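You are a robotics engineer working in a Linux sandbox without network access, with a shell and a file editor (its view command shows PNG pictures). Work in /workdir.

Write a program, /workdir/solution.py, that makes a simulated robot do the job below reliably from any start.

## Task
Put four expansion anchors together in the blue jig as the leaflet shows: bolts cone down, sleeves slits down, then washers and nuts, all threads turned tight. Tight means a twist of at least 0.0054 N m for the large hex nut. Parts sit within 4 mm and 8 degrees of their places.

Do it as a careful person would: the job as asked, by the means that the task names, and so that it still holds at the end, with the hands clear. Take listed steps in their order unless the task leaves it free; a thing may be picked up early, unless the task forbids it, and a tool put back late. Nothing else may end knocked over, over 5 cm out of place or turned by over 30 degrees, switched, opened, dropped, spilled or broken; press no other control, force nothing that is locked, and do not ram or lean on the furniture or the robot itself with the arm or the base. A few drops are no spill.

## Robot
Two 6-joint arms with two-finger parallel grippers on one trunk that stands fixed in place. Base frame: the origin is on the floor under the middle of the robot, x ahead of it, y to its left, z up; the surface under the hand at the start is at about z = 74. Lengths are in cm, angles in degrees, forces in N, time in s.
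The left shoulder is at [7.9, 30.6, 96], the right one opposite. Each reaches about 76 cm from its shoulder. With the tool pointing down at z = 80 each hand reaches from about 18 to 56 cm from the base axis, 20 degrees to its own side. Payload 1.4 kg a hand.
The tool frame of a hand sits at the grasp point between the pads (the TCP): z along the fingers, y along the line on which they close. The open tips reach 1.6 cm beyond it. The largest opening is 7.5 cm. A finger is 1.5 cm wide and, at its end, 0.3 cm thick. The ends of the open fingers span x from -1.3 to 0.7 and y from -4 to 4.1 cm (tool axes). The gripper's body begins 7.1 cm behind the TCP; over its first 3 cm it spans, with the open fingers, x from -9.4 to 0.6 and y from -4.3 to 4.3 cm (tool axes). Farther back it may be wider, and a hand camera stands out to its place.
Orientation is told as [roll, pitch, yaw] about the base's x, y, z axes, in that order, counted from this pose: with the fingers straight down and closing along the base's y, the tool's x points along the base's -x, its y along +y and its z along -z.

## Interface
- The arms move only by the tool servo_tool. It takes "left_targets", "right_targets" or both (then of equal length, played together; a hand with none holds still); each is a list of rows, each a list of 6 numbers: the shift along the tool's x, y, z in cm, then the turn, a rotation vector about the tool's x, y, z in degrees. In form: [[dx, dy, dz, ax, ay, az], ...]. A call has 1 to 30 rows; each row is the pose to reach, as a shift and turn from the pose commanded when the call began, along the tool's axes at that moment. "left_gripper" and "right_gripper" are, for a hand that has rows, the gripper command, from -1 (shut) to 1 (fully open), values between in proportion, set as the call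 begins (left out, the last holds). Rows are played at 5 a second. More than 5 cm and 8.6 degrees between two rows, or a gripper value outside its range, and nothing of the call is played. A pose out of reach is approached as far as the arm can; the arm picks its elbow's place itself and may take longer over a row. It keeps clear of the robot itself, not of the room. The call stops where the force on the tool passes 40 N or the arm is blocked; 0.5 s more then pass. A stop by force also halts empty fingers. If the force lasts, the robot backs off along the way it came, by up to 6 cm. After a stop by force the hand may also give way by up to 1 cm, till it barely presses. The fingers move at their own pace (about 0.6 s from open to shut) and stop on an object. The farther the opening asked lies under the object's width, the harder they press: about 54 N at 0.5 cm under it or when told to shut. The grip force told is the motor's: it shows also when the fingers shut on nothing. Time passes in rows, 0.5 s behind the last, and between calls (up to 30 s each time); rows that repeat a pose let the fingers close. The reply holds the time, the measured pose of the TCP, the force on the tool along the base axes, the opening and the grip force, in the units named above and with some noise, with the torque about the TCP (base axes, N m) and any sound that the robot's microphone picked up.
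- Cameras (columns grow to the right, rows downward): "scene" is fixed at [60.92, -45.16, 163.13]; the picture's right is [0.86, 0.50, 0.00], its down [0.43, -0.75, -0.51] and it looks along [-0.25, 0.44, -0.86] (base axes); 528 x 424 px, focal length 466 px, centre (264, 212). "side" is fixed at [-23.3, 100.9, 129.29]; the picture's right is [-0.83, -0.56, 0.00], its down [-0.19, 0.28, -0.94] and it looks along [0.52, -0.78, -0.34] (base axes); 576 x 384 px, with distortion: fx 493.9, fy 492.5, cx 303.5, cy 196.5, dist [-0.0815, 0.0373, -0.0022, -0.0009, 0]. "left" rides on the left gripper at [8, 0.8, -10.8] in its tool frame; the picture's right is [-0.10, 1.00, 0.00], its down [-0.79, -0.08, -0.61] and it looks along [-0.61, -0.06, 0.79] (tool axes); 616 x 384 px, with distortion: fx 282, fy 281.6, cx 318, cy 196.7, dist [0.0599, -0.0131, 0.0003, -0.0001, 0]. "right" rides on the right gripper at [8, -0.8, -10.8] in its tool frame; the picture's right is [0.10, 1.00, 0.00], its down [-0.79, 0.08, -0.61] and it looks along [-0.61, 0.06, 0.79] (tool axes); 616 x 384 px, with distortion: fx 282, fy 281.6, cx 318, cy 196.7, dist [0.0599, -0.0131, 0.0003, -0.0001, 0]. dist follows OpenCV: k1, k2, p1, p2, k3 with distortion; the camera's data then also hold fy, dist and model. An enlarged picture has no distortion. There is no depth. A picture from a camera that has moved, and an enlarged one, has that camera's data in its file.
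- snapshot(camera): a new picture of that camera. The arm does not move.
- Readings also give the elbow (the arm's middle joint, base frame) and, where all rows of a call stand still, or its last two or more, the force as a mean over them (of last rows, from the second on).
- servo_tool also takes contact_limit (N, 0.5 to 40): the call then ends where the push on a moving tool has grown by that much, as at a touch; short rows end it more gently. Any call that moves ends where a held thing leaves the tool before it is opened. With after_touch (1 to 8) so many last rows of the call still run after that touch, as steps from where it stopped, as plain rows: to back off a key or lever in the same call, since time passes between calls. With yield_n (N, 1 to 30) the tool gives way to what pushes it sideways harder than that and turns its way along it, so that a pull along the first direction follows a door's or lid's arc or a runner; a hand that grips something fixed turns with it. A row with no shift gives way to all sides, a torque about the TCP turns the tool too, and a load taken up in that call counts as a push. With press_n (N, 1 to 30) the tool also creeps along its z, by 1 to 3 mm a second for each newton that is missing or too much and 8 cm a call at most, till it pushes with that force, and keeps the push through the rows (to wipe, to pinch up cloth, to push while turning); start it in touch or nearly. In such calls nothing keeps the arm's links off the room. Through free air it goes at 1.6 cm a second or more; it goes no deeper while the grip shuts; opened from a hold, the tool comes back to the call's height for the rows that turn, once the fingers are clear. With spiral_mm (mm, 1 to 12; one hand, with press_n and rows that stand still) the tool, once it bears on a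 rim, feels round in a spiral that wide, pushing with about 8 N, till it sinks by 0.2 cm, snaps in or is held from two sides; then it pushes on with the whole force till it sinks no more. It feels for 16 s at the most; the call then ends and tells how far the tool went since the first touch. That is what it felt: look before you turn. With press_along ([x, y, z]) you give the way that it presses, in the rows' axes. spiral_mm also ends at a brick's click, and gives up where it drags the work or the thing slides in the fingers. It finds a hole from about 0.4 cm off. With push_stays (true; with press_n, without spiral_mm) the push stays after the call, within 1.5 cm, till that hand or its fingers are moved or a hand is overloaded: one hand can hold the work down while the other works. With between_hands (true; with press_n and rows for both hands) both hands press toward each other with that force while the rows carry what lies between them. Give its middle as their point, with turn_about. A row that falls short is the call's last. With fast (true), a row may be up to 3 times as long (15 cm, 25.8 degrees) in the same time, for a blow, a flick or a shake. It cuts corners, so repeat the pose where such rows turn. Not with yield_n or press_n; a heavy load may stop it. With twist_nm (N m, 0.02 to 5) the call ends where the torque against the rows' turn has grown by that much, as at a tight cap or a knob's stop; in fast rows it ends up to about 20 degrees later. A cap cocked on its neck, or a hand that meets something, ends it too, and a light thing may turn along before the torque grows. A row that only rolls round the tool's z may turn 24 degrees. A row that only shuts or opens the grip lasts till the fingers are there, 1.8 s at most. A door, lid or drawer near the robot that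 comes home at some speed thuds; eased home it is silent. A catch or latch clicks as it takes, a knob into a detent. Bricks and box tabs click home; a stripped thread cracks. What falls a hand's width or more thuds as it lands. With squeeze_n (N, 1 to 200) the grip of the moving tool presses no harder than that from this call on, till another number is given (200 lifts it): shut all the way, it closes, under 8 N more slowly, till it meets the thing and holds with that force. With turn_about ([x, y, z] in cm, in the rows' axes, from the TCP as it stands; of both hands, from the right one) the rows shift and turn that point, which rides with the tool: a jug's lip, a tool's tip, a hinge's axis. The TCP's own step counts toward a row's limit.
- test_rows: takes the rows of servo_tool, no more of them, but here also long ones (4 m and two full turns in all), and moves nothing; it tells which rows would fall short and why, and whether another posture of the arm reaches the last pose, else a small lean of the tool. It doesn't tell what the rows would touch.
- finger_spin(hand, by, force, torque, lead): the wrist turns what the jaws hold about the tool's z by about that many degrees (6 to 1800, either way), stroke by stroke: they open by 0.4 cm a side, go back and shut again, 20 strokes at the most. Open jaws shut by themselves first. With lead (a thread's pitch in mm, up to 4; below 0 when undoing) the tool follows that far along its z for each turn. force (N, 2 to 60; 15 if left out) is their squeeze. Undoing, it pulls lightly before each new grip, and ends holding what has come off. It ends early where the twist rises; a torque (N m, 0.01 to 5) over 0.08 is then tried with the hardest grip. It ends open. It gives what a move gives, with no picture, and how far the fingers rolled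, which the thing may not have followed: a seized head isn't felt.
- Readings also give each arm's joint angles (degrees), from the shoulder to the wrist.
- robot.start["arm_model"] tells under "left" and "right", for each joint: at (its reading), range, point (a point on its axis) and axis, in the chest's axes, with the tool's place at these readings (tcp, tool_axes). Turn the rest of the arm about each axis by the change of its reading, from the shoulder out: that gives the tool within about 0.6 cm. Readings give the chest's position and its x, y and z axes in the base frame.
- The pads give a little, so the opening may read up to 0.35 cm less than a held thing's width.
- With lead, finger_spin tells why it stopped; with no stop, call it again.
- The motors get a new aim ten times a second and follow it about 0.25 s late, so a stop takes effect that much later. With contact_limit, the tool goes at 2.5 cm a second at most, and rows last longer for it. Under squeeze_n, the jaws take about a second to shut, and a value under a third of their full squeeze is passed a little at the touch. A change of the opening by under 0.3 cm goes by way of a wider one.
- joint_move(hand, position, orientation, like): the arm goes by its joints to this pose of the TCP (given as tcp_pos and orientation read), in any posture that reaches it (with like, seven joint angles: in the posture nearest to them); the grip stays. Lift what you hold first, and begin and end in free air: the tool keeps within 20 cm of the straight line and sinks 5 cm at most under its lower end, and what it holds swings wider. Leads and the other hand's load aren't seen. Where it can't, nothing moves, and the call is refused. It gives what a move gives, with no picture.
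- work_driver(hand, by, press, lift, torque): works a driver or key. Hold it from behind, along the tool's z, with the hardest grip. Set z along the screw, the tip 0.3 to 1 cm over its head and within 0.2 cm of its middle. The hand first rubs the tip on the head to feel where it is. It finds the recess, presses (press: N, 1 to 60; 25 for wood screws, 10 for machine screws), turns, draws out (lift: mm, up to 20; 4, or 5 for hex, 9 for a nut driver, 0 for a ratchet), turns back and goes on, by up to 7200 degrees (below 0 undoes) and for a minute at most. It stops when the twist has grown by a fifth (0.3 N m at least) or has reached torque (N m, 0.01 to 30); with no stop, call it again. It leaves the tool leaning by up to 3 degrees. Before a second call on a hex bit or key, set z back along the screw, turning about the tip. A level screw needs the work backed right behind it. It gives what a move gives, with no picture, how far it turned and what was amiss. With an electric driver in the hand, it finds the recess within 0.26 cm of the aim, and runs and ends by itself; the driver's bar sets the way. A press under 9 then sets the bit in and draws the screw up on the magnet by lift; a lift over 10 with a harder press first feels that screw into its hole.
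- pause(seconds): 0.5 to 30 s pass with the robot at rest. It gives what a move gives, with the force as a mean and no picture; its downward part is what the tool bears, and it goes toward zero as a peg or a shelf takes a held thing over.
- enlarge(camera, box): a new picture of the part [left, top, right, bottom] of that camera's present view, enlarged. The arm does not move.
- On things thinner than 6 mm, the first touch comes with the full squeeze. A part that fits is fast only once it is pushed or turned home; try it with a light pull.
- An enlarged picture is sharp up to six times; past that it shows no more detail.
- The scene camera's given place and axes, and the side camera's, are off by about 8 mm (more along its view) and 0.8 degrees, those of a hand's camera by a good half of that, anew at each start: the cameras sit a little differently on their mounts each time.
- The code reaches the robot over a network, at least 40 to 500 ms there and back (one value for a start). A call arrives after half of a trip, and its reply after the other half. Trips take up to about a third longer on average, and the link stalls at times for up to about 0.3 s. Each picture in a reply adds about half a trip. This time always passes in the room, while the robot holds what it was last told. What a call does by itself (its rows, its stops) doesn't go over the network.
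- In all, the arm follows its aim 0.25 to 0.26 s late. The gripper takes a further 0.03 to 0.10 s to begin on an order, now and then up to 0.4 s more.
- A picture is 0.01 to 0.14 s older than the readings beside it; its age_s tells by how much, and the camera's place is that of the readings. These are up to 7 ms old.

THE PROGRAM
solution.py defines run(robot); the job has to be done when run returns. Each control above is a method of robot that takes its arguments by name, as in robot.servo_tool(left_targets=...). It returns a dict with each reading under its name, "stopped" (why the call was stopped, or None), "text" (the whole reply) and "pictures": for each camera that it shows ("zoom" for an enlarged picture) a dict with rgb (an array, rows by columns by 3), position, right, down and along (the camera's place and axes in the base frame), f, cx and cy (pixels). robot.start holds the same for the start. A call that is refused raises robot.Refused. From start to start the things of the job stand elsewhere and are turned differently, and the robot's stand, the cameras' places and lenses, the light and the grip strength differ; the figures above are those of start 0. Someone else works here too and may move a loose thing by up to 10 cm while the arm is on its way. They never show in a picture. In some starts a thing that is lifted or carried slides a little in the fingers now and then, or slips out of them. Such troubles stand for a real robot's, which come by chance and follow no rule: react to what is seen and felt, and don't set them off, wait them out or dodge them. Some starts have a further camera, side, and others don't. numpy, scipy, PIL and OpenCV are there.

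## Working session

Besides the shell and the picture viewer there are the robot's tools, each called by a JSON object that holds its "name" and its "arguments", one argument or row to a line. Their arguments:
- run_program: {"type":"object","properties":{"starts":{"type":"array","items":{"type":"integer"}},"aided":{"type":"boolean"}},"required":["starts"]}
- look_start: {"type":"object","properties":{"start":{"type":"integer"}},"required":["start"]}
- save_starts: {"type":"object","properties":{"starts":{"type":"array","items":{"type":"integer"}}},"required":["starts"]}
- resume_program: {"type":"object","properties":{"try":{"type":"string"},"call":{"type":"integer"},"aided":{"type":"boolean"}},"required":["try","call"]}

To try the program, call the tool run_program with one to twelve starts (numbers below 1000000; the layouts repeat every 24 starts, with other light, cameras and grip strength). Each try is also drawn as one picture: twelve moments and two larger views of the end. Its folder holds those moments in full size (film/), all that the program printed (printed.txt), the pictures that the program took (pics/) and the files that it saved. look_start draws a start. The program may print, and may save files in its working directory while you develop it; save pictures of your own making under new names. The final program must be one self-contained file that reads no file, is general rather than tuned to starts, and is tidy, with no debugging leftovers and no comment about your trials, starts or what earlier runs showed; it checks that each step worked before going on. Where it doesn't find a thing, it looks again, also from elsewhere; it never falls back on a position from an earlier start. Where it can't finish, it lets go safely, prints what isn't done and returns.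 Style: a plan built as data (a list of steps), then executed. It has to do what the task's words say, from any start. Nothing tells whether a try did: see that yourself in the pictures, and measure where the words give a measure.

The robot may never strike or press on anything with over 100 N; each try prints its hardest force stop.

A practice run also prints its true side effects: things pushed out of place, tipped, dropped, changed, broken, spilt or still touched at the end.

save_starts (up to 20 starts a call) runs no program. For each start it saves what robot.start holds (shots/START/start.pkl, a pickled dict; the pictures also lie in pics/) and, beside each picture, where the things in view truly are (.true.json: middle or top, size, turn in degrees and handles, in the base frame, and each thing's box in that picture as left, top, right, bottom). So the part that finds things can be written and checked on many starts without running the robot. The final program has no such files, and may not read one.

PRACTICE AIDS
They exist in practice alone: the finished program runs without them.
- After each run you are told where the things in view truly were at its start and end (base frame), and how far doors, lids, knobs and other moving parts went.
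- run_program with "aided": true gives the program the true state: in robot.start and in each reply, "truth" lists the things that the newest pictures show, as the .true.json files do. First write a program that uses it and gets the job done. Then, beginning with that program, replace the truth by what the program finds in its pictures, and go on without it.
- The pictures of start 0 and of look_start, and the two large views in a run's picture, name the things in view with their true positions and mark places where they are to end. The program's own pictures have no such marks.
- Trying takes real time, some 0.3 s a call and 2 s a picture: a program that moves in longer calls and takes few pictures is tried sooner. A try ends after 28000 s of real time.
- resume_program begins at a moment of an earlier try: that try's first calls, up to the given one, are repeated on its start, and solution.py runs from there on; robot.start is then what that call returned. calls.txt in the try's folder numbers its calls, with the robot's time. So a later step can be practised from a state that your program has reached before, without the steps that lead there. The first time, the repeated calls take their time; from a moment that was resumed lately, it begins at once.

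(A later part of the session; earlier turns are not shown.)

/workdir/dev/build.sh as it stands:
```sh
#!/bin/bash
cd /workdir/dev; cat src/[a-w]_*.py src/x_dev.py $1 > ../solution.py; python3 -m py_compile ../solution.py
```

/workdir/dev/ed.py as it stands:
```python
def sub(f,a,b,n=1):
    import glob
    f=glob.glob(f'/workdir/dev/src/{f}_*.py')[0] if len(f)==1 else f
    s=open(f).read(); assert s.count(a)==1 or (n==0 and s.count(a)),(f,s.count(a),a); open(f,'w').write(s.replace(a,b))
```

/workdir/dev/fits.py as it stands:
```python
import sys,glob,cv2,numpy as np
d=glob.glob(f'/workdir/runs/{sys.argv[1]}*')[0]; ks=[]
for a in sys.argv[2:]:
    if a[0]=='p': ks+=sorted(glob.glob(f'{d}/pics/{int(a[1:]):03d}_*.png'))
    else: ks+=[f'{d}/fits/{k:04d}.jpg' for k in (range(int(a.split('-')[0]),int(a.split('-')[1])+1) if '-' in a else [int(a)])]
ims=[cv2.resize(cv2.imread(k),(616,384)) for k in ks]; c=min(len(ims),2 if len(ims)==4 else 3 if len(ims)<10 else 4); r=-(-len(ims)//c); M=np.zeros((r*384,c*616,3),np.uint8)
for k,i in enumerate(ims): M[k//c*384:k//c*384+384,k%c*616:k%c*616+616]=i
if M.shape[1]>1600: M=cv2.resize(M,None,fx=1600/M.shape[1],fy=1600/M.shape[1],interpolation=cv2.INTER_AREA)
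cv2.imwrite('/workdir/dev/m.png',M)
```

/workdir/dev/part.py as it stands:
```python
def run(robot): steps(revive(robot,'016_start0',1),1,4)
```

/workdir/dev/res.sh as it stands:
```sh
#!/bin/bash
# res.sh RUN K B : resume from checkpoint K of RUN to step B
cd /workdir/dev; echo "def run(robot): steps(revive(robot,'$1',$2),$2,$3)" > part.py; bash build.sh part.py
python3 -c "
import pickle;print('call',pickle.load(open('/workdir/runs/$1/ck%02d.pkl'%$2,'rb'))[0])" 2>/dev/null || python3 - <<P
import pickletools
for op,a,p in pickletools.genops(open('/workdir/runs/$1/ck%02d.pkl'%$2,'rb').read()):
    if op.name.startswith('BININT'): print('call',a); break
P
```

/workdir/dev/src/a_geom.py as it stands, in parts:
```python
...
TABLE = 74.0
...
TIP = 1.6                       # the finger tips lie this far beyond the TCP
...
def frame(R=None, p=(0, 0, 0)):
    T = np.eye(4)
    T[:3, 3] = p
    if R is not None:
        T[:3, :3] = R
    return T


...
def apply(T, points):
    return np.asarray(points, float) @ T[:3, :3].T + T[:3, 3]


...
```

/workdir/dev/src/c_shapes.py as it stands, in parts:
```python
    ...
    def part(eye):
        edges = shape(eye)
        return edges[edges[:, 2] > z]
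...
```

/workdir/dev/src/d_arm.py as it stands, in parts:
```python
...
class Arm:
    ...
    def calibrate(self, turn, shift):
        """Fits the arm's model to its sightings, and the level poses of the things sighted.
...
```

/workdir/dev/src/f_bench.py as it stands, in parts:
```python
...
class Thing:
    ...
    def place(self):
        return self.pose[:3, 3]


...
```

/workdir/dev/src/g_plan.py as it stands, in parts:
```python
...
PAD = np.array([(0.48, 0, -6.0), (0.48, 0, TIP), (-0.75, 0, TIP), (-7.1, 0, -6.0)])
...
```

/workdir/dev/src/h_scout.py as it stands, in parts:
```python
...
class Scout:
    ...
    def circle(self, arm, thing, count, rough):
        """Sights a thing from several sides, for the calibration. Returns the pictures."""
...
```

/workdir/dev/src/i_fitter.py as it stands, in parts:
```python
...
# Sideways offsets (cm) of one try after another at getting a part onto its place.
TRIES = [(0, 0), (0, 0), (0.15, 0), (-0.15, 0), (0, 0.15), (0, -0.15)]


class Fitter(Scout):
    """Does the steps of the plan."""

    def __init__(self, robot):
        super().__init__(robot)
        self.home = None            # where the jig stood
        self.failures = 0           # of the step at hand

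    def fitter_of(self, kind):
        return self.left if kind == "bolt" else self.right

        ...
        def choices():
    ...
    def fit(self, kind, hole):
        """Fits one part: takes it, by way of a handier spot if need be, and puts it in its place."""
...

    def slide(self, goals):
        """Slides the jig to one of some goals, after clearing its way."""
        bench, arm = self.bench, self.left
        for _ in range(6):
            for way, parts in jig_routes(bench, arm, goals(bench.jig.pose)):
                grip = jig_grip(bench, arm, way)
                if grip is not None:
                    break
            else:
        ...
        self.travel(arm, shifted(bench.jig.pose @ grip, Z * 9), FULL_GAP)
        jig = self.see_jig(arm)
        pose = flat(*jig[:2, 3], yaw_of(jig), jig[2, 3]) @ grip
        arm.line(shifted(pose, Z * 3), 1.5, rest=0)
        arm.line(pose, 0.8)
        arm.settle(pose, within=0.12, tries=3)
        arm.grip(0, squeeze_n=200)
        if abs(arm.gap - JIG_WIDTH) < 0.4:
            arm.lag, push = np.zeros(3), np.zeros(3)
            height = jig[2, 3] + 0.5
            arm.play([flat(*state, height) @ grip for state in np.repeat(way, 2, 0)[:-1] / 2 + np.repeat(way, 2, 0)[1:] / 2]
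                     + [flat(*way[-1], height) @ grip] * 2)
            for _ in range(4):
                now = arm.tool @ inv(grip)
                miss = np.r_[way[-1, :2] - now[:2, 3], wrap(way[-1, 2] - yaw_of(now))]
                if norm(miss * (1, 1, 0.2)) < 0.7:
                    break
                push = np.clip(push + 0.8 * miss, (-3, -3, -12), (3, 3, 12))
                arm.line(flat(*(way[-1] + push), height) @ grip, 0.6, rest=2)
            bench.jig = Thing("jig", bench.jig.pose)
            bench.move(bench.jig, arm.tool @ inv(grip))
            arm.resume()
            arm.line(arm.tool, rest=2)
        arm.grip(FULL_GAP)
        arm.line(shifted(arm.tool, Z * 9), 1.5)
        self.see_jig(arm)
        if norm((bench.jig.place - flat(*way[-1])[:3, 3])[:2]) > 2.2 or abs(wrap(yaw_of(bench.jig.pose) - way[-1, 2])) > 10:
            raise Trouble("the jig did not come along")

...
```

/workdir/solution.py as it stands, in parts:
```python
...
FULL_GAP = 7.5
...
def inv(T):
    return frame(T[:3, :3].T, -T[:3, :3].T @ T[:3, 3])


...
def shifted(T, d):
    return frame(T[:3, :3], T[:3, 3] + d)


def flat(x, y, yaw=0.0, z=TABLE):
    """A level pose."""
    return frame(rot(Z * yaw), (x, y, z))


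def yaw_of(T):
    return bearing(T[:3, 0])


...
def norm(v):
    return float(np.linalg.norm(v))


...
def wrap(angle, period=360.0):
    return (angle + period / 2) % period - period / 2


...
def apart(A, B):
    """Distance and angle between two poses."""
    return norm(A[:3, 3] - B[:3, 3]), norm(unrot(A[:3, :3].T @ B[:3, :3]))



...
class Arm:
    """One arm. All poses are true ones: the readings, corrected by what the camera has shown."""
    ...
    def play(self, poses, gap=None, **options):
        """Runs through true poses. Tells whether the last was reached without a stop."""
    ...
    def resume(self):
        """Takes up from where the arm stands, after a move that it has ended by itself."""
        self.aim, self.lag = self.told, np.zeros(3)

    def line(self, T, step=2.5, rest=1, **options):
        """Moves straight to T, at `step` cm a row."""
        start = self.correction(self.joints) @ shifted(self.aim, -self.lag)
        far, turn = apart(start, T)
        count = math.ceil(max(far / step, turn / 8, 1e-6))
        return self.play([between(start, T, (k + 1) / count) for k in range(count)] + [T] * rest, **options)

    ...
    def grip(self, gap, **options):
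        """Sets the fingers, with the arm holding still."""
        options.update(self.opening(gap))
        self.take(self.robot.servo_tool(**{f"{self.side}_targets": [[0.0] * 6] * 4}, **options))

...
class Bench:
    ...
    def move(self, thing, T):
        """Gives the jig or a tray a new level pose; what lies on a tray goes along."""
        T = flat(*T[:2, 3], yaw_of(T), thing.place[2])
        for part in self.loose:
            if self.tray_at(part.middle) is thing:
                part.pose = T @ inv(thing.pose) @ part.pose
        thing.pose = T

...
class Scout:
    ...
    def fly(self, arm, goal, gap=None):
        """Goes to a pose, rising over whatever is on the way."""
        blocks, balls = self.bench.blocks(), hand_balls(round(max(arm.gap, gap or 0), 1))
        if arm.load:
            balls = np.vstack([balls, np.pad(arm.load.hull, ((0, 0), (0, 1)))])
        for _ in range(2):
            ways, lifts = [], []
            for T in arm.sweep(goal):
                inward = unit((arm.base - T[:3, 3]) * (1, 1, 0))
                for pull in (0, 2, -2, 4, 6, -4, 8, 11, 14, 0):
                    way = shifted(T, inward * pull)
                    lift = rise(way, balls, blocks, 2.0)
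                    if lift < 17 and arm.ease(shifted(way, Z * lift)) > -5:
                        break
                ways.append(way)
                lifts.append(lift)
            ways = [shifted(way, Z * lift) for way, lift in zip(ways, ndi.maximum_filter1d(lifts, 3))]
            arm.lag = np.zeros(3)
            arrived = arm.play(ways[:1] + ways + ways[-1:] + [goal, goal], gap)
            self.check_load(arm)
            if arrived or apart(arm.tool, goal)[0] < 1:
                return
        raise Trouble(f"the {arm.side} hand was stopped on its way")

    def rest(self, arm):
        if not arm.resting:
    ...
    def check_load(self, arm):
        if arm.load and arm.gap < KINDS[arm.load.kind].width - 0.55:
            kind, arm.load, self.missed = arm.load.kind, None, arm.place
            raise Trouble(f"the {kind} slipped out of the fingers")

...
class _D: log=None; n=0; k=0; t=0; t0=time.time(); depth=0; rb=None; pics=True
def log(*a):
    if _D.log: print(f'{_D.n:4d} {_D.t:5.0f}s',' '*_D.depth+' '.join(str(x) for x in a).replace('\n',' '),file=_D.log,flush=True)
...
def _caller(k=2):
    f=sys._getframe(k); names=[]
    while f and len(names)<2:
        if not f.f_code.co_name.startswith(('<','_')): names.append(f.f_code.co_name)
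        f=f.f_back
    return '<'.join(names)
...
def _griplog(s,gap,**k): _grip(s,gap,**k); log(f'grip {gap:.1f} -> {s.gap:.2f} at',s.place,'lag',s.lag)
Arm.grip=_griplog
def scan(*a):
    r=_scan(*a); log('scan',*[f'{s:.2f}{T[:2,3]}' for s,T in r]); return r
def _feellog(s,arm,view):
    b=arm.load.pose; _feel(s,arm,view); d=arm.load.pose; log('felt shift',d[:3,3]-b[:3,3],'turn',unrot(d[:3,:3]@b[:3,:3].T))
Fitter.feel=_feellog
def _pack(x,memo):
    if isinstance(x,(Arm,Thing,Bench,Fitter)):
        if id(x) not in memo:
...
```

```bash
cd /workdir && for r in 005 006 007 008; do echo == $r; cut -c1-160 runs/${r}_start0/printed.txt | head -32; done
```

```text
== 005
           t=3.2 cmd [36.24  7.4  94.79] err mm [2.1 1.3 0.9] deg [-0.4 -0.   0.2] q [32.7 32.5  0.  69.9 77.5 89.7 32.8] F [-3.1  1.6 -0.1] gap 7.51 
           t=5.8 cmd [36.77  8.85 94.79] err mm [ 0.1  0.8 -1.9] deg [0.2 0.2 0.2] q [35.  33.6  0.  68.8 77.8 90.  -4.8] F [ 0.6 -1.2 -0.4] gap 7.51 
           t=8.4 cmd [37.95  9.59 94.79] err mm [-0.4  0.8 -2.1] deg [0.1 0.3 0.5] q [ 36.6  32.3   0.   70.8  77.3  89.9 -38.9] F [-1.2  1.4 -0.7] gap 7.51 
           t=10.2 cmd [38.45  7.6  89.15] err mm [1.5 0.7 2. ] deg [-0.1  0.1 -0.1] q [ 38.3  37.1   0.   75.1  67.8  89.9 -37.9] F [-1.   0.2 -1. ] gap 7.51 
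           t=12.6 cmd [39.27  9.52 94.79] err mm [-0.5 -1.3 -3.7] deg [0.1 0.3 0.3] q [ 37.9  29.9   0.   74.8  75.6  89.9 -71.8] F [ 0.2 -0.5  0.2] gap 7.51 
           t=17.8 cmd [36.38  6.63 94.79] err mm [-0.8 -0.3 -1.8] deg [ 0.3  0.4 -0.4] q [32.4 31.6  0.  71.9 77.  90.  52. ] F [ 0.2  0.1 -0.1] gap 7.51 
           t=20.4 cmd [37.37  5.44 94.79] err mm [-0.8 -0.4 -2. ] deg [ 0.3  0.4 -0.2] q [31.8 28.   0.  77.3 75.2 90.  91.7] F [ 0.  -0.1 -0.3] gap 7.51 
           t=24.7 cmd [30.8  12.79 92.21] err mm [-0.  -0.  -1.1] deg [-0.1  0.4  0.1] q [ 3.460e+01 -4.900e+00  0.000e+00  1.236e+02  3.650e+01  8.970e+01
 -1.000e-01] F [-0.9 -0.1  0. ] gap 7.51 
           t=26.6 cmd [27.12 15.37 88.1 ] err mm [ 0.  -1.6  0.2] deg [0.2 0.1 0.1] q [ 3.510e+01 -2.910e+01  0.000e+00  1.582e+02  6.000e+00  9.010e+01
  1.000e-01] F [ 0.5 -0.6  0. ] gap 7.51 
           t=28.4 cmd [22.66 18.49 90.63] err mm [ 16.4 -12.9  -7.4] deg [-0.1 -0.2  0.1] q [ 35.  -43.9   0.  159.3  19.5  90.1   0. ] F [0.9 0.4 0.1] gap 7.51
           t=31.5 cmd [31.48 14.86 93.98] err mm [ 13.7 -11.7  -8.1] deg [-0.3 -0.1 -0.1] q [ 37.1  -5.5   0.  123.1  37.2  90.7 -43.1] F [-1.6  0.6 -0.6] gap 7
           t=35.5 cmd [29.09 11.45 93.98] err mm [ 14.  -11.6  -9.3] deg [ 0.2  0.  -0.1] q [ 32.9  -5.1   0.  122.8  37.4  89.2  43. ] F [ 0.  -0.1  0.5] gap 7
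           t=38.1 cmd [40.26  6.17 96.78] err mm [-21.1   6.  -15.9] deg [-7.7 -9.  14.2] q [33.1 43.6  0.  51.5 87.7 86.7 12. ] F [-1.4  0.5 -2. ] gap 7.51 
           t=40.3 cmd [ 34.41  10.27 102.31] err mm [-37.5  -2.7 -33.5] deg [-7.7 -8.5 13.7] q [37.1  8.5  0.  92.4 67.6 90.4 15.8] F [1.  0.  0.2] gap 7.51 
           t=42.9 cmd [35.97  6.13 86.33] err mm [ -3.2 -15.7 -20.3] deg [-7.9 -8.6 13.7] q [39.  30.   0.  97.4 40.9 90.8 17.7] F [ 0.2  0.5 -0.1] gap 7.51 
           t=46.9 cmd [44.79 31.6  87.75] err mm [-66.8  -1.3 -47.1] deg [-7.4 -8.8 14. ] q [ -7.4  20.8   0.  115.1  35.3  82.5   7.1] F [-0.9 -0.3  0.2] gap 7
           t=51.3 cmd [44.98 31.39 87.75] err mm [-65.9  -3.7 -48.1] deg [-7.8 -8.5 13.7] q [-14.1  15.6   0.  126.   30.9  81.2  85.3] F [ 0.4 -0.4 -0.7] gap 7
           t=58.1 cmd [36.77  5.95 94.79] err mm [-18.  -93.5  27.2] deg [  0.2  -0.3 -12.3] q [41.1 39.4  0.  52.6 87.7 90.1 13.4] F [-1.3 -1.9 -1.1] gap 7.49 
           t=61.3 cmd [38.89  5.17 94.79] err mm [-22.  -99.1  23.1] deg [ -0.2   0.1 -12.4] q [ 43.9  37.3   0.   57.1  85.8  90.1 -43.7] F [-0.6  0.  -0.1] ga
           t=65.7 cmd [36.24  7.4  94.79] err mm [-16.5 -92.8  23.2] deg [ -0.1   0.  -11.8] q [39.7 36.9  0.  57.7 85.5 90.1 51.5] F [ 0.5  0.8 -0.4] gap 7.49 
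           t=68.7 cmd [31.85  0.75 92.21] err mm [-27.9 -81.6  24.2] deg [  0.   -0.  -12.3] q [ 45.6  -1.4   0.  114.5  42.4  95.4  11.8] F [ 0.5  0.4 -0.7] ga
           t=70.7 cmd [28.67 -2.43 88.1 ] err mm [-33.7 -73.8  25.5] deg [  0.1   0.  -12.1] q [ 52.1 -24.5   0.  149.4  11.7 103.4  13.9] F [ 0.3 -0.2 -0.4] ga
           t=73.7 cmd [29.93  1.78 93.98] err mm [-26.5 -79.2  23.7] deg [  0.1  -0.3 -11.8] q [ 44.4  -6.7   0.  116.8  45.1  94.9  55.1] F [ 0.  -0.9 -1.3] ga
           t=77.7 cmd [32.88 -1.17 93.98] err mm [-33.3 -83.7  23. ] deg [  0.    0.  -12.3] q [ 48.6  -5.1   0.  115.4  45.6  96.7 -30.5] F [ 0.  -0.4  0.4] ga
           t=81.6 cmd [ 43.75 -23.    92.  ] err mm [ -82.9 -103.3   23. ] deg [ -0.   -0.1 -12.1] q [ -6.7   6.    0.  105.8  58.1  90.9   5.3] F [-0.5  0.6 -0
           t=84.6 cmd [ 35.92 -23.    86.85] err mm [-79.9 -86.   24.1] deg [  0.4  -0.  -12.1] q [  0.6 -43.9   0.  160.5  19.1  98.8   9.3] F [ 1.  -0.4  0.6]
           t=88.1 cmd [36.21 -8.26 84.87] err mm [-49.7 -88.8  24.1] deg [  0.   -0.3 -12.5] q [ 25.8  16.3   0.  110.9  52.6  90.1   8.2] F [-1.2  0.3 -0.7] ga
== 006
           t=80.3 cmd [32.5  -2.51 93.64] err mm [-0.2 -0.1  1.6] deg [ 0.1 -0.  -0.4] q [ 40.4   7.1   0.  109.9  34.5  68.7 -33.7] F [-0.4 -0.7  1. ] gap 7.49
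== 007
fingers 0.9473684210526315 [-0.15 -0.13 -0.31  0.    0.02  0.15]
fingers 0.9375 [ 0.04  0.    0.04 -0.41 -0.19  0.03]
[ 0.35 -0.56  0.83  0.44  3.38 -2.35  0.04 -0.06  0.47  0.47 -0.29 -0.    0.   -0.01  0.24  0.    0.15  0.06] [ 0.    0.   14.71 38.36  8.31 77.4 ]
[[ 1.28  0.03 -0.37 -0.74 -0.74  0.81]
 [ 1.01 -0.23  0.62  0.8   1.05 -0.15]
 [ 0.2  -0.48 -1.34 -0.97 -1.42 -0.02]
 [ 0.98 -0.2   0.89 -0.3   0.51 -0.26]
 [-0.56 -0.15  0.15 -0.5   0.16 -0.28]
 [-1.16 -0.72  0.27  0.62  0.29  0.07]
 [-0.84  0.33 -0.49  1.65 -0.15 -0.17]
 [ 0.15  0.91  0.22 -0.39  0.05  0.27]]
at jig t=50 at [38.41  8.29 76.46] F [0.7 0.3 0.4] gap 7.51  
shut t=52 at [38.3   8.42 76.28] F [-1.3 -0.4  0.5] gap 4.98  
lifted t=54 at [38.19  8.5  76.63] F [  0.7  -2.5 -22.1] gap 4.98  
over t=59 at [26.81  4.53 76.8 ] F [ -1.4  -2.1 -22.4] gap 5.0  
low t=61 at [26.83  4.47 76.45] F [-2.4  0.  -1.6] gap 4.98  
down t=63 at [26.87  4.48 76.39] F [-3.1  2.1  2.6] gap 4.98  
up t=67 at [27.31  4.03 86.  ] F [-0.2  0.5 -1.2] gap 7.48  
[ 0.45 -0.29  0.38  0.63  3.56 -2.24  0.05 -0.01  0.53  0.31 -0.54 -0.    0.01 -0.01  0.2  -0.02  0.16  0.08] [ 0.    0.   92.14 26.9   4.44 77.4 ]
[[ 0.82  0.37 -0.11 -1.02 -1.02  0.69]
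 [ 0.39  0.37  0.88  0.62  1.27 -0.29]
 [-0.26 -0.11 -1.12 -1.07 -1.75 -0.1 ]
 [ 0.63  0.14  1.13 -0.57  0.39 -0.29]
 [-0.95 -0.34 -0.37  0.06  0.57 -0.33]
 [-1.55 -0.28  0.07  0.56 -0.1  -0.4 ]
 [-1.15  0.04 -0.49  2.53 -0.09  0.16]
 [-0.24  0.97  0.12 -0.31  0.19  0.14]
 [-0.57 -1.16 -1.25 -1.24  2.98 -0.5 ]
 [-0.49 -0.02  0.2   0.94 -0.18  0.84]
 [-0.34 -0.54  0.89  0.13 -0.27  0.77]
 [-1.82 -0.84  0.16  0.2  -1.15  0.02]]
[ 1.27  1.39 -0.14 -0.18  0.82 -2.27 -0.06 -0.07  0.    0.04 -0.06  0.    0.15  0.29  0.06  0.13  0.61  0.05] [ 0.    0.   92.13 26.88  4.41 77.4 ]
== 008
hover t=130 at [40.02 31.21 81.37] F [-0.2  0.   0.5] gap 2.82  
at t=144 at [40.1  31.2  76.45] F [ 0.7 -1.3  3.6] gap 2.78  
shut t=146 at [39.87 31.27 76.43] F [ 0.3 -0.3  2.2] gap 1.05  
lift t=149 at [39.43 31.33 87.73] F [ 0.   0.4 -0.4] gap 1.05  
ease 34.501050603056456 [-0.54 -0.54 -0.64]
over t=162 at [27.42 -5.12 83.66] F [ 0.2 -0.2 -0.4] gap 1.05  
ease 37.1540764920415
{'name': 'large cone bolt', 'centre': [27.7, -5.9, 82.3], 'size': [1.6, 1.6, 9.0], 'yaw': -122.0, 'tilt': 2, 'foot_top_z': [77.7, 86.8]} [27.37 -6.4  82.76]
in True t=172 at [27.5  -5.51 81.57] F [-1.1 -1.8 -1.9] gap 1.05  
[27.31 -5.96 80.69]
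hover t=190 at [44.51 31.62 81.32] F [-0.6  0.2 -1.2] gap 2.75  
at t=207 at [44.6  31.53 76.43] F [ 1.4 -1.4  3.7] gap 2.75  
shut t=208 at [44.44 31.54 76.45] F [ 1.9 -0.5  3.5] gap 1.03  
lift t=212 at [44.08 31.61 87.38] F [ 0.  -0.7 -1.4] gap 1.03  
ease 36.58911225517045 [-0.54 -0.54 -0.64]
over t=225 at [27.31  1.47 83.72] F [ 0.6 -0.6 -0.5] gap 1.03  
{'name': 'large cone bolt', 'centre': [27.6, 0.7, 82.3], 'size': [1.6, 1.6, 9.0], 'yaw': -147.0, 'tilt': 2, 'foot_top_z': [77.8, 86.8]} [27.21  0.21 82.79]
in True t=230 at [27.31  1.12 81.65] F [-1.1 -0.1 -0.9] gap 1.03  
[27.06  0.7  80.73]
Traceback (most recent call last):
  File "solution.py", line 746, in run
    stash(L,R,jig=jig)
    ~~~~~^^^^^^^^^^^^^
  File "solution.py", line 706, in stash
    pickle.dump({a.side:{k:v for k,v in a.__dict__.items() if k not in('robot','reply')} for a in(L,R)}|kw,open(name,'wb'))
    ~~~~~~~~~~~^^^^^^^^^^^^^^^^^^^^^^^^^^^^^^^^^^^^^^^^^^^^^^^^^^^^^^^^^^^^^^^^^^^^^^^^^^^^^^^^^^^^^^^^^^^^^^^^^^^^^^^^^^^^
_pickle.PicklingError: Can't pickle <class '<run_path>.View'>: import of module '<run_path>' failed
```

```bash
cd /workdir && grep -n "lifted" -B3 -A6 runs/007_start0/solution.py | cut -c1-200 | tail -14; python3 - <<'E'
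import sys; sys.path.insert(0,'dev')
from ed import sub
s=open('dev/src/i_fitter.py').read()
a=s.index("            arm.lag, push = np.zeros(3), np.zeros(3)"); b=s.index("        arm.grip(FULL_GAP)\n        arm.line(shifted(arm.tool, Z * 9), 1.5)")
s=s[:a]+"            self.drag(arm, grip, way)\n"+s[b:]
s=s.replace('''    def slide(self, goals):''','''    def drag(self, arm, grip, way):
        """Takes most of the held jig's weight off the table and draws it along a way."""
        height, push = (arm.tool @ inv(grip))[2, 3], np.zeros(3)
        arm.line(shifted(arm.tool, Z * JIG_LIFT), 1.0)
        for k, states in enumerate(np.array_split(way, 5) + [way[-1:]] * 3):
            arm.play([flat(*(state + push), height + JIG_LIFT) @ grip for state in np.repeat(states, 2, 0)])
            now = arm.tool @ inv(grip)
            miss = np.r_[states[-1, :2] - now[:2, 3], wrap(states[-1, 2] - yaw_of(now))]
            if k > 3 and norm(miss * (1, 1, 0.2)) < 0.8:
                break
            push = np.clip(push + 0.6 * miss, (-3, -3, -12), (3, 3, 12))
        self.bench.move(self.bench.jig, now)
        arm.line(flat(*now[:2, 3], yaw_of(now), height) @ grip, 0.8, rest=2)

    def slide(self, goals):''')
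s=s.replace('''TRIES = [''','''TRIES = [''').replace('''

class Fitter(Scout):''','''
JIG_LIFT = 4.0      # the soft arm, told to rise by this much, bears most of the jig's weight


class Fitter(Scout):''',1).replace("(0, -0.15)]\n\nJIG_LIFT","(0, -0.15)]\nJIG_LIFT")
open('dev/src/i_fitter.py','w').write(s)
sub('h','''            arrived = arm.play(ways[:1] + ways + ways[-1:] + [goal, goal], gap)
            self.check_load(arm)
            if arrived or apart(arm.tool, goal)[0] < 1:
                return
''','''            arm.play(ways[:1] + ways + ways[-1:] + [goal, goal], gap)
            self.check_load(arm)
            far, turn = apart(arm.tool, goal)
            if far < 1.8 and turn < 4:
                return
            arm.resume()
''')
sub('x','''Arm.grip=_griplog
''','''Arm.grip=_griplog
_play=Arm.play
def _playlog(s,poses,gap=None,**k):
    r=_play(s,poses,gap,**k)
    if not _caller().startswith('fly') or not r: log(f'. {_caller()} {len(poses)} to',poses[-1][:3,3],'off',s.place-poses[-1][:3,3],f'{apart(s.tool,poses[-1])[1]:.1f}deg F',np.array(_D.rb.last[s.side+'_ft_force']),f'g{s.gap:.2f}','' if r else 'STOPPED')
    return r
Arm.play=_playlog
''')
E
bash dev/res.sh 016_start0 1 4
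```

```text
710-        G=frame(attitude(h),j[:3,3]+Z*(TIP-2.6))
711-        L.swing(shifted(G,Z*8),gap=7.5); L.line(G,1.5); L.settle(G,within=.15); say(L,'at jig')
712-        L.grip(0); say(L,'shut')
713:        L.line(shifted(G,Z*5),1); say(L,'lifted')
714-        P=frame(attitude(-90),(27.5,4,G[2,3]))
715-        L.swing(shifted(P,Z*5)); say(L,'over'); keep('jigheld',L.look())
716-        L.line(shifted(P,Z*.5),1); say(L,'low'); L.line(shifted(P,-Z*.3),.3); say(L,'down'); L.grip(7.5); L.line(shifted(P,Z*10)); say(L,'up')
717-        jig2=frame(rot(Z*90),(27.5,4,JIG_TOP))
718-        cal(L,jig2,'jig2'); marks['jig2']=(jig2,10,3)
719-        j=L.calibrate(marks)['jig2']; print(L.errors,unnudge(j)); print(L.misses)
call 62
```

```bash
cd /workdir && sed -i 's/^JIG_LIFT = 4.0/JIG_LIFT = 4.5/' dev/src/i_fitter.py && bash dev/res.sh 016_start0 1 4
```

```text
call 62
```

{"name": "resume_program", "arguments": {
  "try": "016_start0",
  "call": 62,
  "aided": true
}}

```text
start 0: the program ran to its end; ended at 452 s after 116 calls; force stops 0; side effects: m12 bolt is still touched; picture: runs/018_start0/film.png
truly, at the start (base frame, cm): blue anchor jig middle [38.5, 7.4, 75.7], turned 14.0 degrees; large cone bolt middle [40.1, 31.3, 76.0], turned 4.0 degrees; long slit sleeve middle [51.8, -16.1, 77.7], turned -90.0 degrees; large washer middle [45.8, -16.1, 75.4], turned -90.0 degrees; large cone bolt middle [44.6, 31.6, 76.0], turned -176.0 degrees; long slit sleeve middle [51.8, -20.7, 77.7], turned -70.0 degrees; large washer middle [45.8, -20.7, 75.4], turned -90.0 degrees; large cone bolt middle [48.9, 31.9, 76.0], turned 4.0 degrees; long slit sleeve middle [51.8, -25.3, 77.7], turned -50.0 degrees; large washer middle [45.8, -25.3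, 75.4], turned -90.0 degrees; large cone bolt middle [53.3, 32.2, 76.0], turned 4.0 degrees; long slit sleeve middle [51.8, -29.9, 77.7], turned -30.0 degrees; large washer middle [45.8, -29.9, 75.4], turned -90.0 degrees; large hex nut middle [43.3, -36.4, 74.5], turned -78.0 degrees; large hex nut middle [35.8, -8.5, 74.5], turned 117.0 degrees; large hex nut middle [34.5, -28.7, 74.5], turned -110.0 degrees
truly, at the end (base frame, cm): blue anchor jig middle [28.7, -2.6, 75.7], turned -89.0 degrees; large cone bolt middle [39.3, 16.5, 99.9], turned 116.0 degrees; long slit sleeve middle [51.8, -16.1, 77.7], turned -90.0 degrees; large washer middle [45.8, -16.1, 75.4], turned -90.0 degrees; large cone bolt middle [44.6, 31.6, 76.0], turned -176.0 degrees; long slit sleeve middle [51.8, -20.7, 77.7], turned -70.0 degrees; large washer middle [45.8, -20.7, 75.4], turned -90.0 degrees; large cone bolt middle [48.9, 31.9, 76.0], turned 4.0 degrees; long slit sleeve middle [51.8, -25.3, 77.7], turned -50.0 degrees; large washer middle [45.8, -25.3, 75.4], turned -90.0 degrees; large cone bolt middle [53.3, 32.2, 76.0], turned 4.0 degrees; long slit sleeve middle [51.8, -29.9, 77.7], turned -30.0 degrees; large washer middle [45.8, -29.9, 75.4], turned -90.0 degrees; large hex nut middle [43.3, -36.4, 74.5], turned -78.0 degrees; large hex nut middle [35.8, -8.5, 74.5], turned 117.0 degrees; large hex nut middle [34.5, -28.7, 74.5], turned -110.0 degrees
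fit bolt 0: the jig was not found again
fit bolt 0: the jig was not found again
fit bolt 0: there is no free spot for the bolt
fit bolt 0: the jig was not found again
fit bolt 0: the jig was not found again
fit bolt 0: there is no free spot for the bolt
fit bolt 0: the jig was not found again
fit bolt 0: the jig was not found again
calls 178 sim 451 real 706 cpu 60
```

```bash
cd /workdir && cut -c1-190 runs/018_start0/log.txt | head -135
```

```text
  62     0s ===== step 1 ('fetch_jig',) real 0 cpu 1
  62     0s slide function
  62     0s  pick nut@[27.61 -5.9  74.48]
  62     0s   choose -> grasp(right [27.33 -6.07 75.78]h31l-0 gap 3.7 cost 0.3)
  62     0s   fly right [27.33 -6.07 80.58]h31l-0 3.70
  64   136s   fit#1 examine<find_part 0.86 n138 at [27.46 -6.04 74.02] yaw 31 tilt 0.2 s0.50
  64   136s   choose -> grasp(right [27.18 -6.21 75.82]h31l-0 gap 3.7 cost 0.0)
  65   139s   . line<pick 4 to [27.18 -6.21 77.52] off [0.23 0.17 0.27] 0.4deg F [-0.4  0.   0.7] g3.73 
  66   140s   . settle<pick 1 to [27.18 -6.21 77.52] off [-0.02  0.02  0.01] 0.3deg F [-1.2  0.6  1.1] g3.73 
  67   140s   fit#2 examine<pick 0.98 n138 at [27.45 -6.08 74.07] yaw 31 tilt 0.3 s0.48
  68   142s   . line<pick 3 to [27.18 -6.25 76.37] off [-0.   -0.07  0.03] 0.4deg F [ 0.   0.4 -1.1] g3.73 
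  69   144s   . line<pick 3 to [27.18 -6.25 75.87] off [-0.08 -0.06  0.03] 0.4deg F [ 0.2 -0.1  0. ] g3.73 
  70   145s   grip 0.0 -> 2.11 at [27.04 -6.32 75.84] lag [-0.19 -0.15 -0.23]
  71   147s   . line<pick 4 to [27.18 -6.25 78.87] off [-0.36 -0.24 -0.5 ] 0.3deg F [ 0.6  0.5 -0.5] g2.11 
  71   147s  set_down right False ((38.37, 8.31, -0.97, -0.25), (37.52, 8.28, -0.99, -0.13), (36.68, 8.25, -1.00, 0.00), (35.84, 8.22, -0.99, 0.13))
  71   147s   fly right [ 25.61 -21.67  78.83]h23l-0 None
  73   150s   fit#3 feel<set_down 0.94 n120 at [ 26.   -21.51  77.  ] yaw 23 tilt 0.4 s0.42
  73   150s   felt shift [-0.1  -0.   -0.13] turn [-0.39 -0.11 -0.03]
  74   152s   . line<set_down 4 to [ 25.52 -21.69  76.5 ] off [ 0.04 -0.02  0.11] 0.4deg F [-0.6  0.   0.2] g2.11 
  75   154s   . line<set_down 4 to [ 25.52 -21.69  75.3 ] off [0.07 0.08 0.41] 0.5deg F [-0.8 -1.   5.7] g2.11 
  75   154s   release right
  76   156s    grip 3.5 -> 3.50 at [ 25.74 -21.98  75.76] lag [0. 0. 0.]
  77   158s    . line<release 5 to [ 25.74 -21.98  79.12] off [-0.17 -0.11 -0.08] 0.2deg F [ 0.6 -0.8  0. ] g3.46 
  78   158s   fit#4 examine<set_down 0.78 n138 at [ 26.   -21.47  73.99] yaw 24 tilt 0.2 s0.49
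  78   158s  fly right [ 28. -39.  98.]h-20l-0
  79   163s  fly left [37.7   8.13 85.8 ]h15l-0 7.50
  81   168s  fit#5 refit<see 0.97 n179 at [38.46  8.2  77.37] yaw -165 tilt 0.2 s0.53
  82   170s  . line<slide 5 to [37.8   8.02 79.77] off [ 0.01 -0.01  0.27] 0.4deg F [-0.9  1.6  0. ] g7.48 
  83   172s  . line<slide 5 to [37.8   8.02 76.77] off [ 0.13 -0.1   0.17] 0.5deg F [0.2 0.3 0.3] g7.48 
  84   173s  . settle<slide 1 to [37.8   8.02 76.77] off [ 0.    0.12 -0.02] 0.3deg F [-1.1  0.3  0.4] g7.48 
  85   174s  . settle<slide 1 to [37.8   8.02 76.77] off [-0.08 -0.   -0.  ] 0.3deg F [ 0.3 -0.4  0.3] g7.48 
  86   176s  grip 0.0 -> 5.00 at [37.71  7.9  76.77] lag [-0.13 -0.01 -0.13]
  87   178s  . line<drag 6 to [37.71  7.9  81.27] off [-0.1  -0.01 -4.22] 0.2deg F [ -1.1  -0.6 -20.3] g5.00 
  88   181s  . drag<slide 12 to [33.52  8.43 81.27] off [ 1.05 -0.   -4.12] 4.1deg F [  3.5  -0.7 -20. ] g5.00 
  89   185s  . drag<slide 12 to [28.22  8.62 81.27] off [-0.05 -0.17 -4.06] 1.4deg F [  1.7  -1.8 -24.3] g5.00 
  90   188s  . drag<slide 12 to [26.87  6.35 81.27] off [-1.17  0.9  -3.95] 3.3deg F [  0.7   1.9 -26.3] g5.00 
  91   191s  . drag<slide 12 to [28.72  1.09 81.27] off [-1.62  2.3  -3.88] 6.1deg F [ -1.6   4.4 -19.8] g5.00 
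  92   194s  . drag<slide 10 to [30.18 -3.86 81.27] off [-1.65  3.37 -3.87] 8.8deg F [ -2.5   6.7 -15. ] g5.00 
  93   195s  . drag<slide 2 to [30.43 -4.91 81.27] off [-1.59  3.34 -3.93] 8.9deg F [ -1.5   6.3 -14.5] g5.00 
  94   198s  . line<drag 10 to [28.89 -1.65 76.77] off [-0.2   0.23  0.16] 1.2deg F [ 1.3 -1.9  2.8] g5.00 
  95   200s  grip 7.5 -> 7.52 at [28.91 -1.71 76.87] lag [-0.13 -0.01 -0.13]
  96   202s  . line<slide 8 to [28.91 -1.71 85.87] off [-0.04  0.09 -0.4 ] 0.4deg F [ 0.2 -1.4 -0.4] g7.52 
  97   202s  fit#6 refit<see 0.95 n177 at [28.66 -2.03 77.42] yaw 91 tilt 0.1 s0.52
  97   202s circle left jig@[28.66 -2.03 77.4 ] 2
  97   202s  fly left [26.79  0.61 94.52]h-55l-0 0.40
  99   206s  fit#7 refit<see 0.85 n221 at [28.71 -1.77 77.44] yaw 91 tilt 0.5 s0.54
  99   206s  fly left [25.44 -2.33 94.52]h5l-0 0.40
 101   211s  fit#8 refit<see 0.88 n294 at [28.77 -1.88 77.39] yaw 91 tilt 0.7 s0.69
 101   211s calibrate -> (([37.   7.8 77.4]h13l-0, [45.67 31.41 74.  ]h-177l-0, [ 43.47 -23.07  74.  ]h179l-0), [  2.61   4.44   0.61   1.4    2.46   4.94   7.65   1.27   1.21   2.75   2.65 
 101   211s calibrate -> (([37.62  7.24 77.4 ]h13l-0, [46.55 31.34 74.  ]h-177l-0, [ 44.02 -23.77  74.  ]h179l-0), [0.94 3.82 1.62 1.09 1.68 2.44 4.37 1.33 1.12 3.64 3.22])
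 101   211s circle right jig@[37.62  7.24 77.4 ] 4
 101   211s  fly left [28. 39. 98.]h20l-0
 102   230s  fly right [30.27 -1.42 90.6 ]h50l30 0.40
 104   235s  fit#9 refit<see 0.16 n275 at [38.18  9.93 77.13] yaw -170 tilt 0.9 s0.12
 104   235s  fly right [38.54 -4.08 90.6 ]h95l30 0.40
 106   239s  fit#10 refit<see 0.16 n263 at [38.54  9.23 77.46] yaw -175 tilt 0.6 s0.09
 106   239s  fly right [33.81 -6.64 87.21]h75l45 0.40
 108   243s  fit#11 refit<see 0.21 n257 at [37.87 10.44 77.46] yaw -170 tilt 0.6 s0.18
 108   243s  fly right [30.75  4.09 93.09]h25l15 0.40
 110   247s  fit#12 refit<see 0.17 n260 at [38.19  8.57 77.33] yaw -178 tilt 1.1 s0.13
 110   247s  fly right [35.62 -0.05 93.09]h75l15 0.40
 112   251s  fit#13 refit<see 0.11 n287 at [38.14  8.77 77.74] yaw -175 tilt 0.4 s0.10
 112   251s calibrate -> (([ 45.   -23.77  74.  ]h179l-0), [0.69 1.12 2.14 0.68 1.67])
 112   251s ===== step 2 ('fit', 'bolt', 0) real 202 cpu 28
 112   251s hunt bolt 1 (0, 50, -50)
 112   251s pick bolt@[39.96 31.03 76.  ] 0
 112   251s  choose -> grasp(left [40.   30.09 76.53]h93l30 gap 2.7 cost 0.8)
 112   251s  fly right [ 28. -39.  98.]h-20l-0
 113   259s  fly left [40.   30.09 82.44]h93l30 2.70
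 115   264s  fit#14 refit<see 0.71 n92 at [47.65 32.44 73.83] yaw 3 tilt 0.3 s0.37
 116   264s  fit#15 examine<find_part 0.78 n131 at [39.86 35.75 76.09] yaw 93 tilt 90.3 s0.38
 116   264s  fit#16 examine<find_part 0.46 n137 at [40.09 27.   76.01] yaw 90 tilt 89.8 s0.38
 116   264s  choose -> grasp(left [40.09 30.31 76.59]h92l30 gap 1.9 cost 0.8)
 117   267s  . line<pick 4 to [40.09 30.31 79.42] off [-0.05 -0.12  0.08] 0.2deg F [-0.1 -0.1  0.3] g1.89 
 118   268s  . settle<pick 1 to [40.09 30.31 79.42] off [ 0.01 -0.08  0.07] 0.3deg F [ 0.3 -0.4  0.2] g1.89 
 119   268s  fit#17 examine<pick 0.71 n120 at [39.92 35.84 76.1 ] yaw 93 tilt 90.3 s0.38
 119   268s  fit#18 examine<pick 0.48 n116 at [40.25 26.41 76.09] yaw -88 tilt 90.4 s0.38
 120   271s  . line<pick 4 to [40.17 30.4  77.1 ] off [ 0.04 -0.1   0.15] 0.3deg F [-0.3  0.   0.3] g1.89 
 121   272s  . settle<pick 1 to [40.17 30.4  77.1 ] off [ 0.09 -0.08 -0.01] 0.3deg F [0.3 0.  0.2] g1.89 
 122   273s  . settle<pick 1 to [40.17 30.4  77.1 ] off [-0.04  0.02 -0.1 ] 0.3deg F [-0.4 -0.2 -0.2] g1.89 
 123   274s  . line<pick 2 to [40.17 30.4  76.6 ] off [0.05 0.08 0.02] 0.3deg F [0.5 0.6 0.1] g1.89 
 124   276s  grip 0.0 -> 1.00 at [40.22 30.54 76.59] lag [-0.08  0.26 -0.18]
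 125   277s  . line<pick 4 to [40.17 30.4  79.6 ] off [-0.22  0.16 -0.57] 0.4deg F [-0.7 -0.6 -1.1] g1.00 
 125   277s put left 0
 125   277s  fly left [47.41  9.98 84.26]h75l-60 None
 127   282s  fit#19 refit<see 0.10 n196 at [37.95  8.7  77.44] yaw -171 tilt 0.2 s0.08
 127   282s  find_again left jig@[37.62  7.24 77.4 ]
 127   282s   fly left [ 29.84  12.84 100.83]h-36l8 None
 129   289s   fit#20 refit<see 0.23 n218 at [43.53 19.22 77.28] yaw 177 tilt 0.4 s0.21
 129   289s   fly left [ 28.88   3.3  100.83]h24l8 None
 131   294s   fit#21 refit<see 0.25 n177 at [48.4  20.92 77.9 ] yaw 171 tilt 0.8 s0.21
 131   294s   fly left [ 38.58  16.78 100.83]h-96l8 None
 133   301s   fit#22 refit<see 0.15 n271 at [50.59  4.46 77.58] yaw -123 tilt 0.3 s0.17
 133   301s PRINT fit bolt 0: the jig was not found again
 133   301s put left 0
 133   301s  fly left [47.41  9.98 84.26]h75l-60 None
 136   311s  fit#23 refit<see 0.08 n196 at [37.83  8.58 77.4 ] yaw -171 tilt 0.1 s0.09
 136   311s  find_again left jig@[37.62  7.24 77.4 ]
 136   311s   fly left [ 29.84  12.84 100.83]h-36l8 None
 138   318s   fit#24 refit<see 0.22 n217 at [43.53 19.17 77.3 ] yaw 176 tilt 0.4 s0.21
 138   318s   fly left [ 28.88   3.3  100.83]h24l8 None
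 140   323s   fit#25 refit<see 0.28 n179 at [48.15 20.25 77.44] yaw 167 tilt 0.3 s0.20
 140   323s   fly left [ 38.58  16.78 100.83]h-96l8 None
 142   330s   fit#26 refit<see 0.17 n270 at [50.37  4.7  77.47] yaw -124 tilt 0.1 s0.17
 142   330s PRINT fit bolt 0: the jig was not found again
 142   330s set_down left True
 142   330s PRINT fit bolt 0: there is no free spot for the bolt
 142   330s put left 0
 142   330s  fly left [47.41  9.98 84.26]h75l-60 None
 145   342s  fit#27 refit<see 0.08 n197 at [37.98  8.66 77.48] yaw -171 tilt 0.2 s0.09
 145   342s  find_again left jig@[37.62  7.24 77.4 ]
 145   342s   fly left [ 29.84  12.84 100.83]h-36l8 None
 147   349s   fit#28 refit<see 0.27 n215 at [43.57 19.08 77.29] yaw 176 tilt 0.4 s0.21
 147   349s   fly left [ 28.88   3.3  100.83]h24l8 None
 149   354s   fit#29 refit<see 0.22 n178 at [48.53 20.19 77.7 ] yaw 167 tilt 0.4 s0.21
 149   354s   fly left [ 38.58  16.78 100.83]h-96l8 None
 151   361s   fit#30 refit<see 0.15 n266 at [50.63  4.76 77.42] yaw -122 tilt 0.1 s0.18
 151   361s PRINT fit bolt 0: the jig was not found again
 151   361s put left 0
 151   361s  fly left [47.41  9.98 84.26]h75l-60 None
 154   371s  fit#31 refit<see 0.06 n197 at [38.    8.58 77.41] yaw -171 tilt 0.1 s0.09
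 154   371s  find_again left jig@[37.62  7.24 77.4 ]
 154   371s   fly left [ 29.84  12.84 100.83]h-36l8 None
 156   378s   fit#32 refit<see 0.24 n223 at [43.59 19.06 77.26] yaw 177 tilt 0.5 s0.21
 156   378s   fly left [ 28.88   3.3  100.83]h24l8 None
 158   383s   fit#33 refit<see 0.22 n172 at [48.72 21.01 77.65] yaw 171 tilt 0.4 s0.20
 158   383s   fly left [ 38.58  16.78 100.83]h-96l8 None
 160   390s   fit#34 refit<see 0.17 n268 at [50.63  4.67 77.52] yaw -123 tilt 0.2 s0.17
 160   390s PRINT fit bolt 0: the jig was not found again
 160   390s set_down left True
 160   390s PRINT fit bolt 0: there is no free spot for the bolt
 160   390s put left 0
 160   390s  fly left [47.41  9.98 84.26]h75l-60 None
 163   402s  fit#35 refit<see 0.07 n197 at [37.97  8.58 77.47] yaw -171 tilt 0.1 s0.09
 163   402s  find_again left jig@[37.62  7.24 77.4 ]
```

```bash
cd /workdir && python3 dev/fits.py 018_start0 3 4 14 15 17 19
```

```text
(no output)
```

View /workdir/dev/m.png

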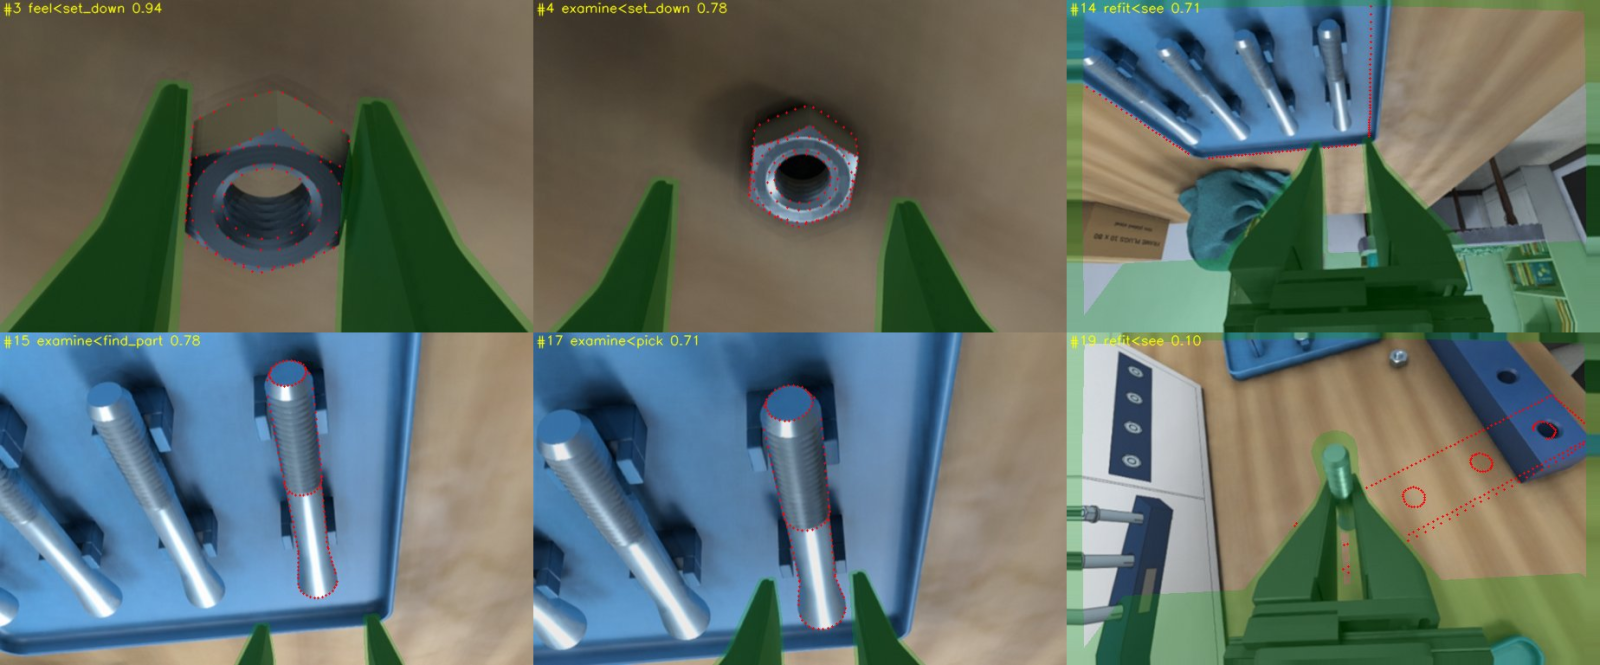

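```bash
cd /workdir && python3 - <<'E'
import sys; sys.path.insert(0,'dev')
from ed import sub
sub('d','''# Doubt in an arm's model: joint zeros, joint sag, the stand's turn and shift, the camera's turn
# about the finger tips.
ARM_DOUBT = np.array([2.5] * 6 + [0.3, 0.3, 0.6] + [0.4, 0.4, 0.1, 0.3, 0.3, 0.3] + [0.25] * 3)
''','''# Doubt in an arm's model: joint zeros, joint sag, the stand's turn and shift, the camera's turn
# about the finger tips. The left arm sets the frame, so the right one may stand farther off in it.
ARM_DOUBT = {side: np.array([2.5] * 6 + [0.3, 0.3, 0.6] + [0.4, 0.4, 0.1, off, off, 0.3] + [0.25] * 3)
             for side, off in (("left", 0.3), ("right", 2.0))}
''')
sub('d','np.zeros(len(ARM_DOUBT))','np.zeros(len(ARM_DOUBT[side]))')
sub('d','''    def calibrate(self, turn, shift):
        """Fits the arm's model to its sightings, and the level poses of the things sighted.

        These are in doubt by `turn` and `shift`. Returns their new poses and the typical miss.
        """
''','''    def calibrate(self, fixed):
        """Fits the arm's model to its sightings, and the level poses of all things sighted but one.

        Returns those poses and each sighting's miss.
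        """
''')
sub('d','''        count, tips = len(ARM_DOUBT), frame(p=(0, 0, TIP))
''','''        spread, count, tips = ARM_DOUBT[self.side], len(self.errors), frame(p=(0, 0, TIP))
''')
sub('d','''            errors = x[:count] * ARM_DOUBT
            poses = {thing: thing.pose @ flat(w[0] * shift, w[1] * shift, w[2] * turn, 0)
''','''            errors = x[:count] * spread
            poses = {thing: thing.pose @ flat(*w * (3, 3, 10) * (thing is not fixed), 0)
''')
sub('d','self.errors / ARM_DOUBT','self.errors / spread')
sub('h','''    def calibrate(self, arm):
        """The left arm sets the places of things; the right arm keeps to them."""
''','''    def calibrate(self, arm, fixed=None):
        """Corrects an arm and the places of the things it has sighted, but for the `fixed` one."""
''')
sub('h','arm.calibrate(*((10, 3) if arm is self.left else (0.7, 0.4)))','arm.calibrate(fixed)')
sub('h','''    def find_again(self, arm, thing):''','''    def displace(self, thing, T):
        """Notes that the jig or a tray has been moved. Its old sightings stay with its old place."""
        before = copy.copy(thing)
        for arm in self.arms:
            arm.sightings = [(*s[:2], before, *s[3:]) if s[2] is thing else s for s in arm.sightings]
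        self.bench.move(thing, T)

    def find_again(self, arm, thing):''')
sub('h','''            if fit:
                self.bench.move(thing, fit.pose)
                return
''','''            if fit:
                return self.displace(thing, fit.pose)
''')
sub('h','''        self.calibrate(right)
''','''        self.calibrate(right, trays[1])
        self.circle(right, bench.jig, 2, rough=True)
        self.calibrate(right, bench.jig)
''')
sub('i','self.bench.move(self.bench.jig, now)','self.displace(self.bench.jig, now)')
sub('i','''            bench.jig, self.home = Thing("jig", bench.jig.pose @ flat(0, 0, 180, 0)), self.home @ flat(0, 0, 180, 0)
        for arm, count in ((self.left, 2), (self.right, 4)):
            self.circle(arm, bench.jig, count, rough=False)
            self.calibrate(arm)
''','''            self.displace(bench.jig, bench.jig.pose @ flat(0, 0, 180, 0))
            self.home = self.home @ flat(0, 0, 180, 0)
        for arm, count, fixed in ((self.left, 2, None), (self.right, 3, bench.jig)):
            self.circle(arm, bench.jig, count, rough=False)
            self.calibrate(arm, fixed)
''')
sub('i','''        for goal in choices():
            T = goal @ inv(part.pose)
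            if room''','''        def lowest(T):
            return apply(T, np.vstack([part.hull, PAD]))[:, 2].min()

        for goal in choices():
            T = goal @ inv(part.pose)
            T = shifted(T, Z * (TABLE - lowest(T)))
            if room''')
sub('i','T = shifted(T, Z * (TABLE - apply(T, part.hull)[:, 2].min()))','T = shifted(T, Z * (TABLE - lowest(T)))')
sub('g','''({yaw_of(part.pose) + 60 * k: 0 for k in range(6)},''','''({yaw_of(part.pose) + 20 * k: 0.6 * (k % 3 > 0) for k in range(18)},''')
E
echo "def run(robot): steps(Fitter(Logged(robot)),0,7)" > dev/part.py; bash dev/build.sh part.py
```

```text
(no output)
```

```bash
cd /workdir && echo "ATTEMPTS=3" > dev/full3.py; bash dev/build.sh full3.py
```

```text
(no output)
```

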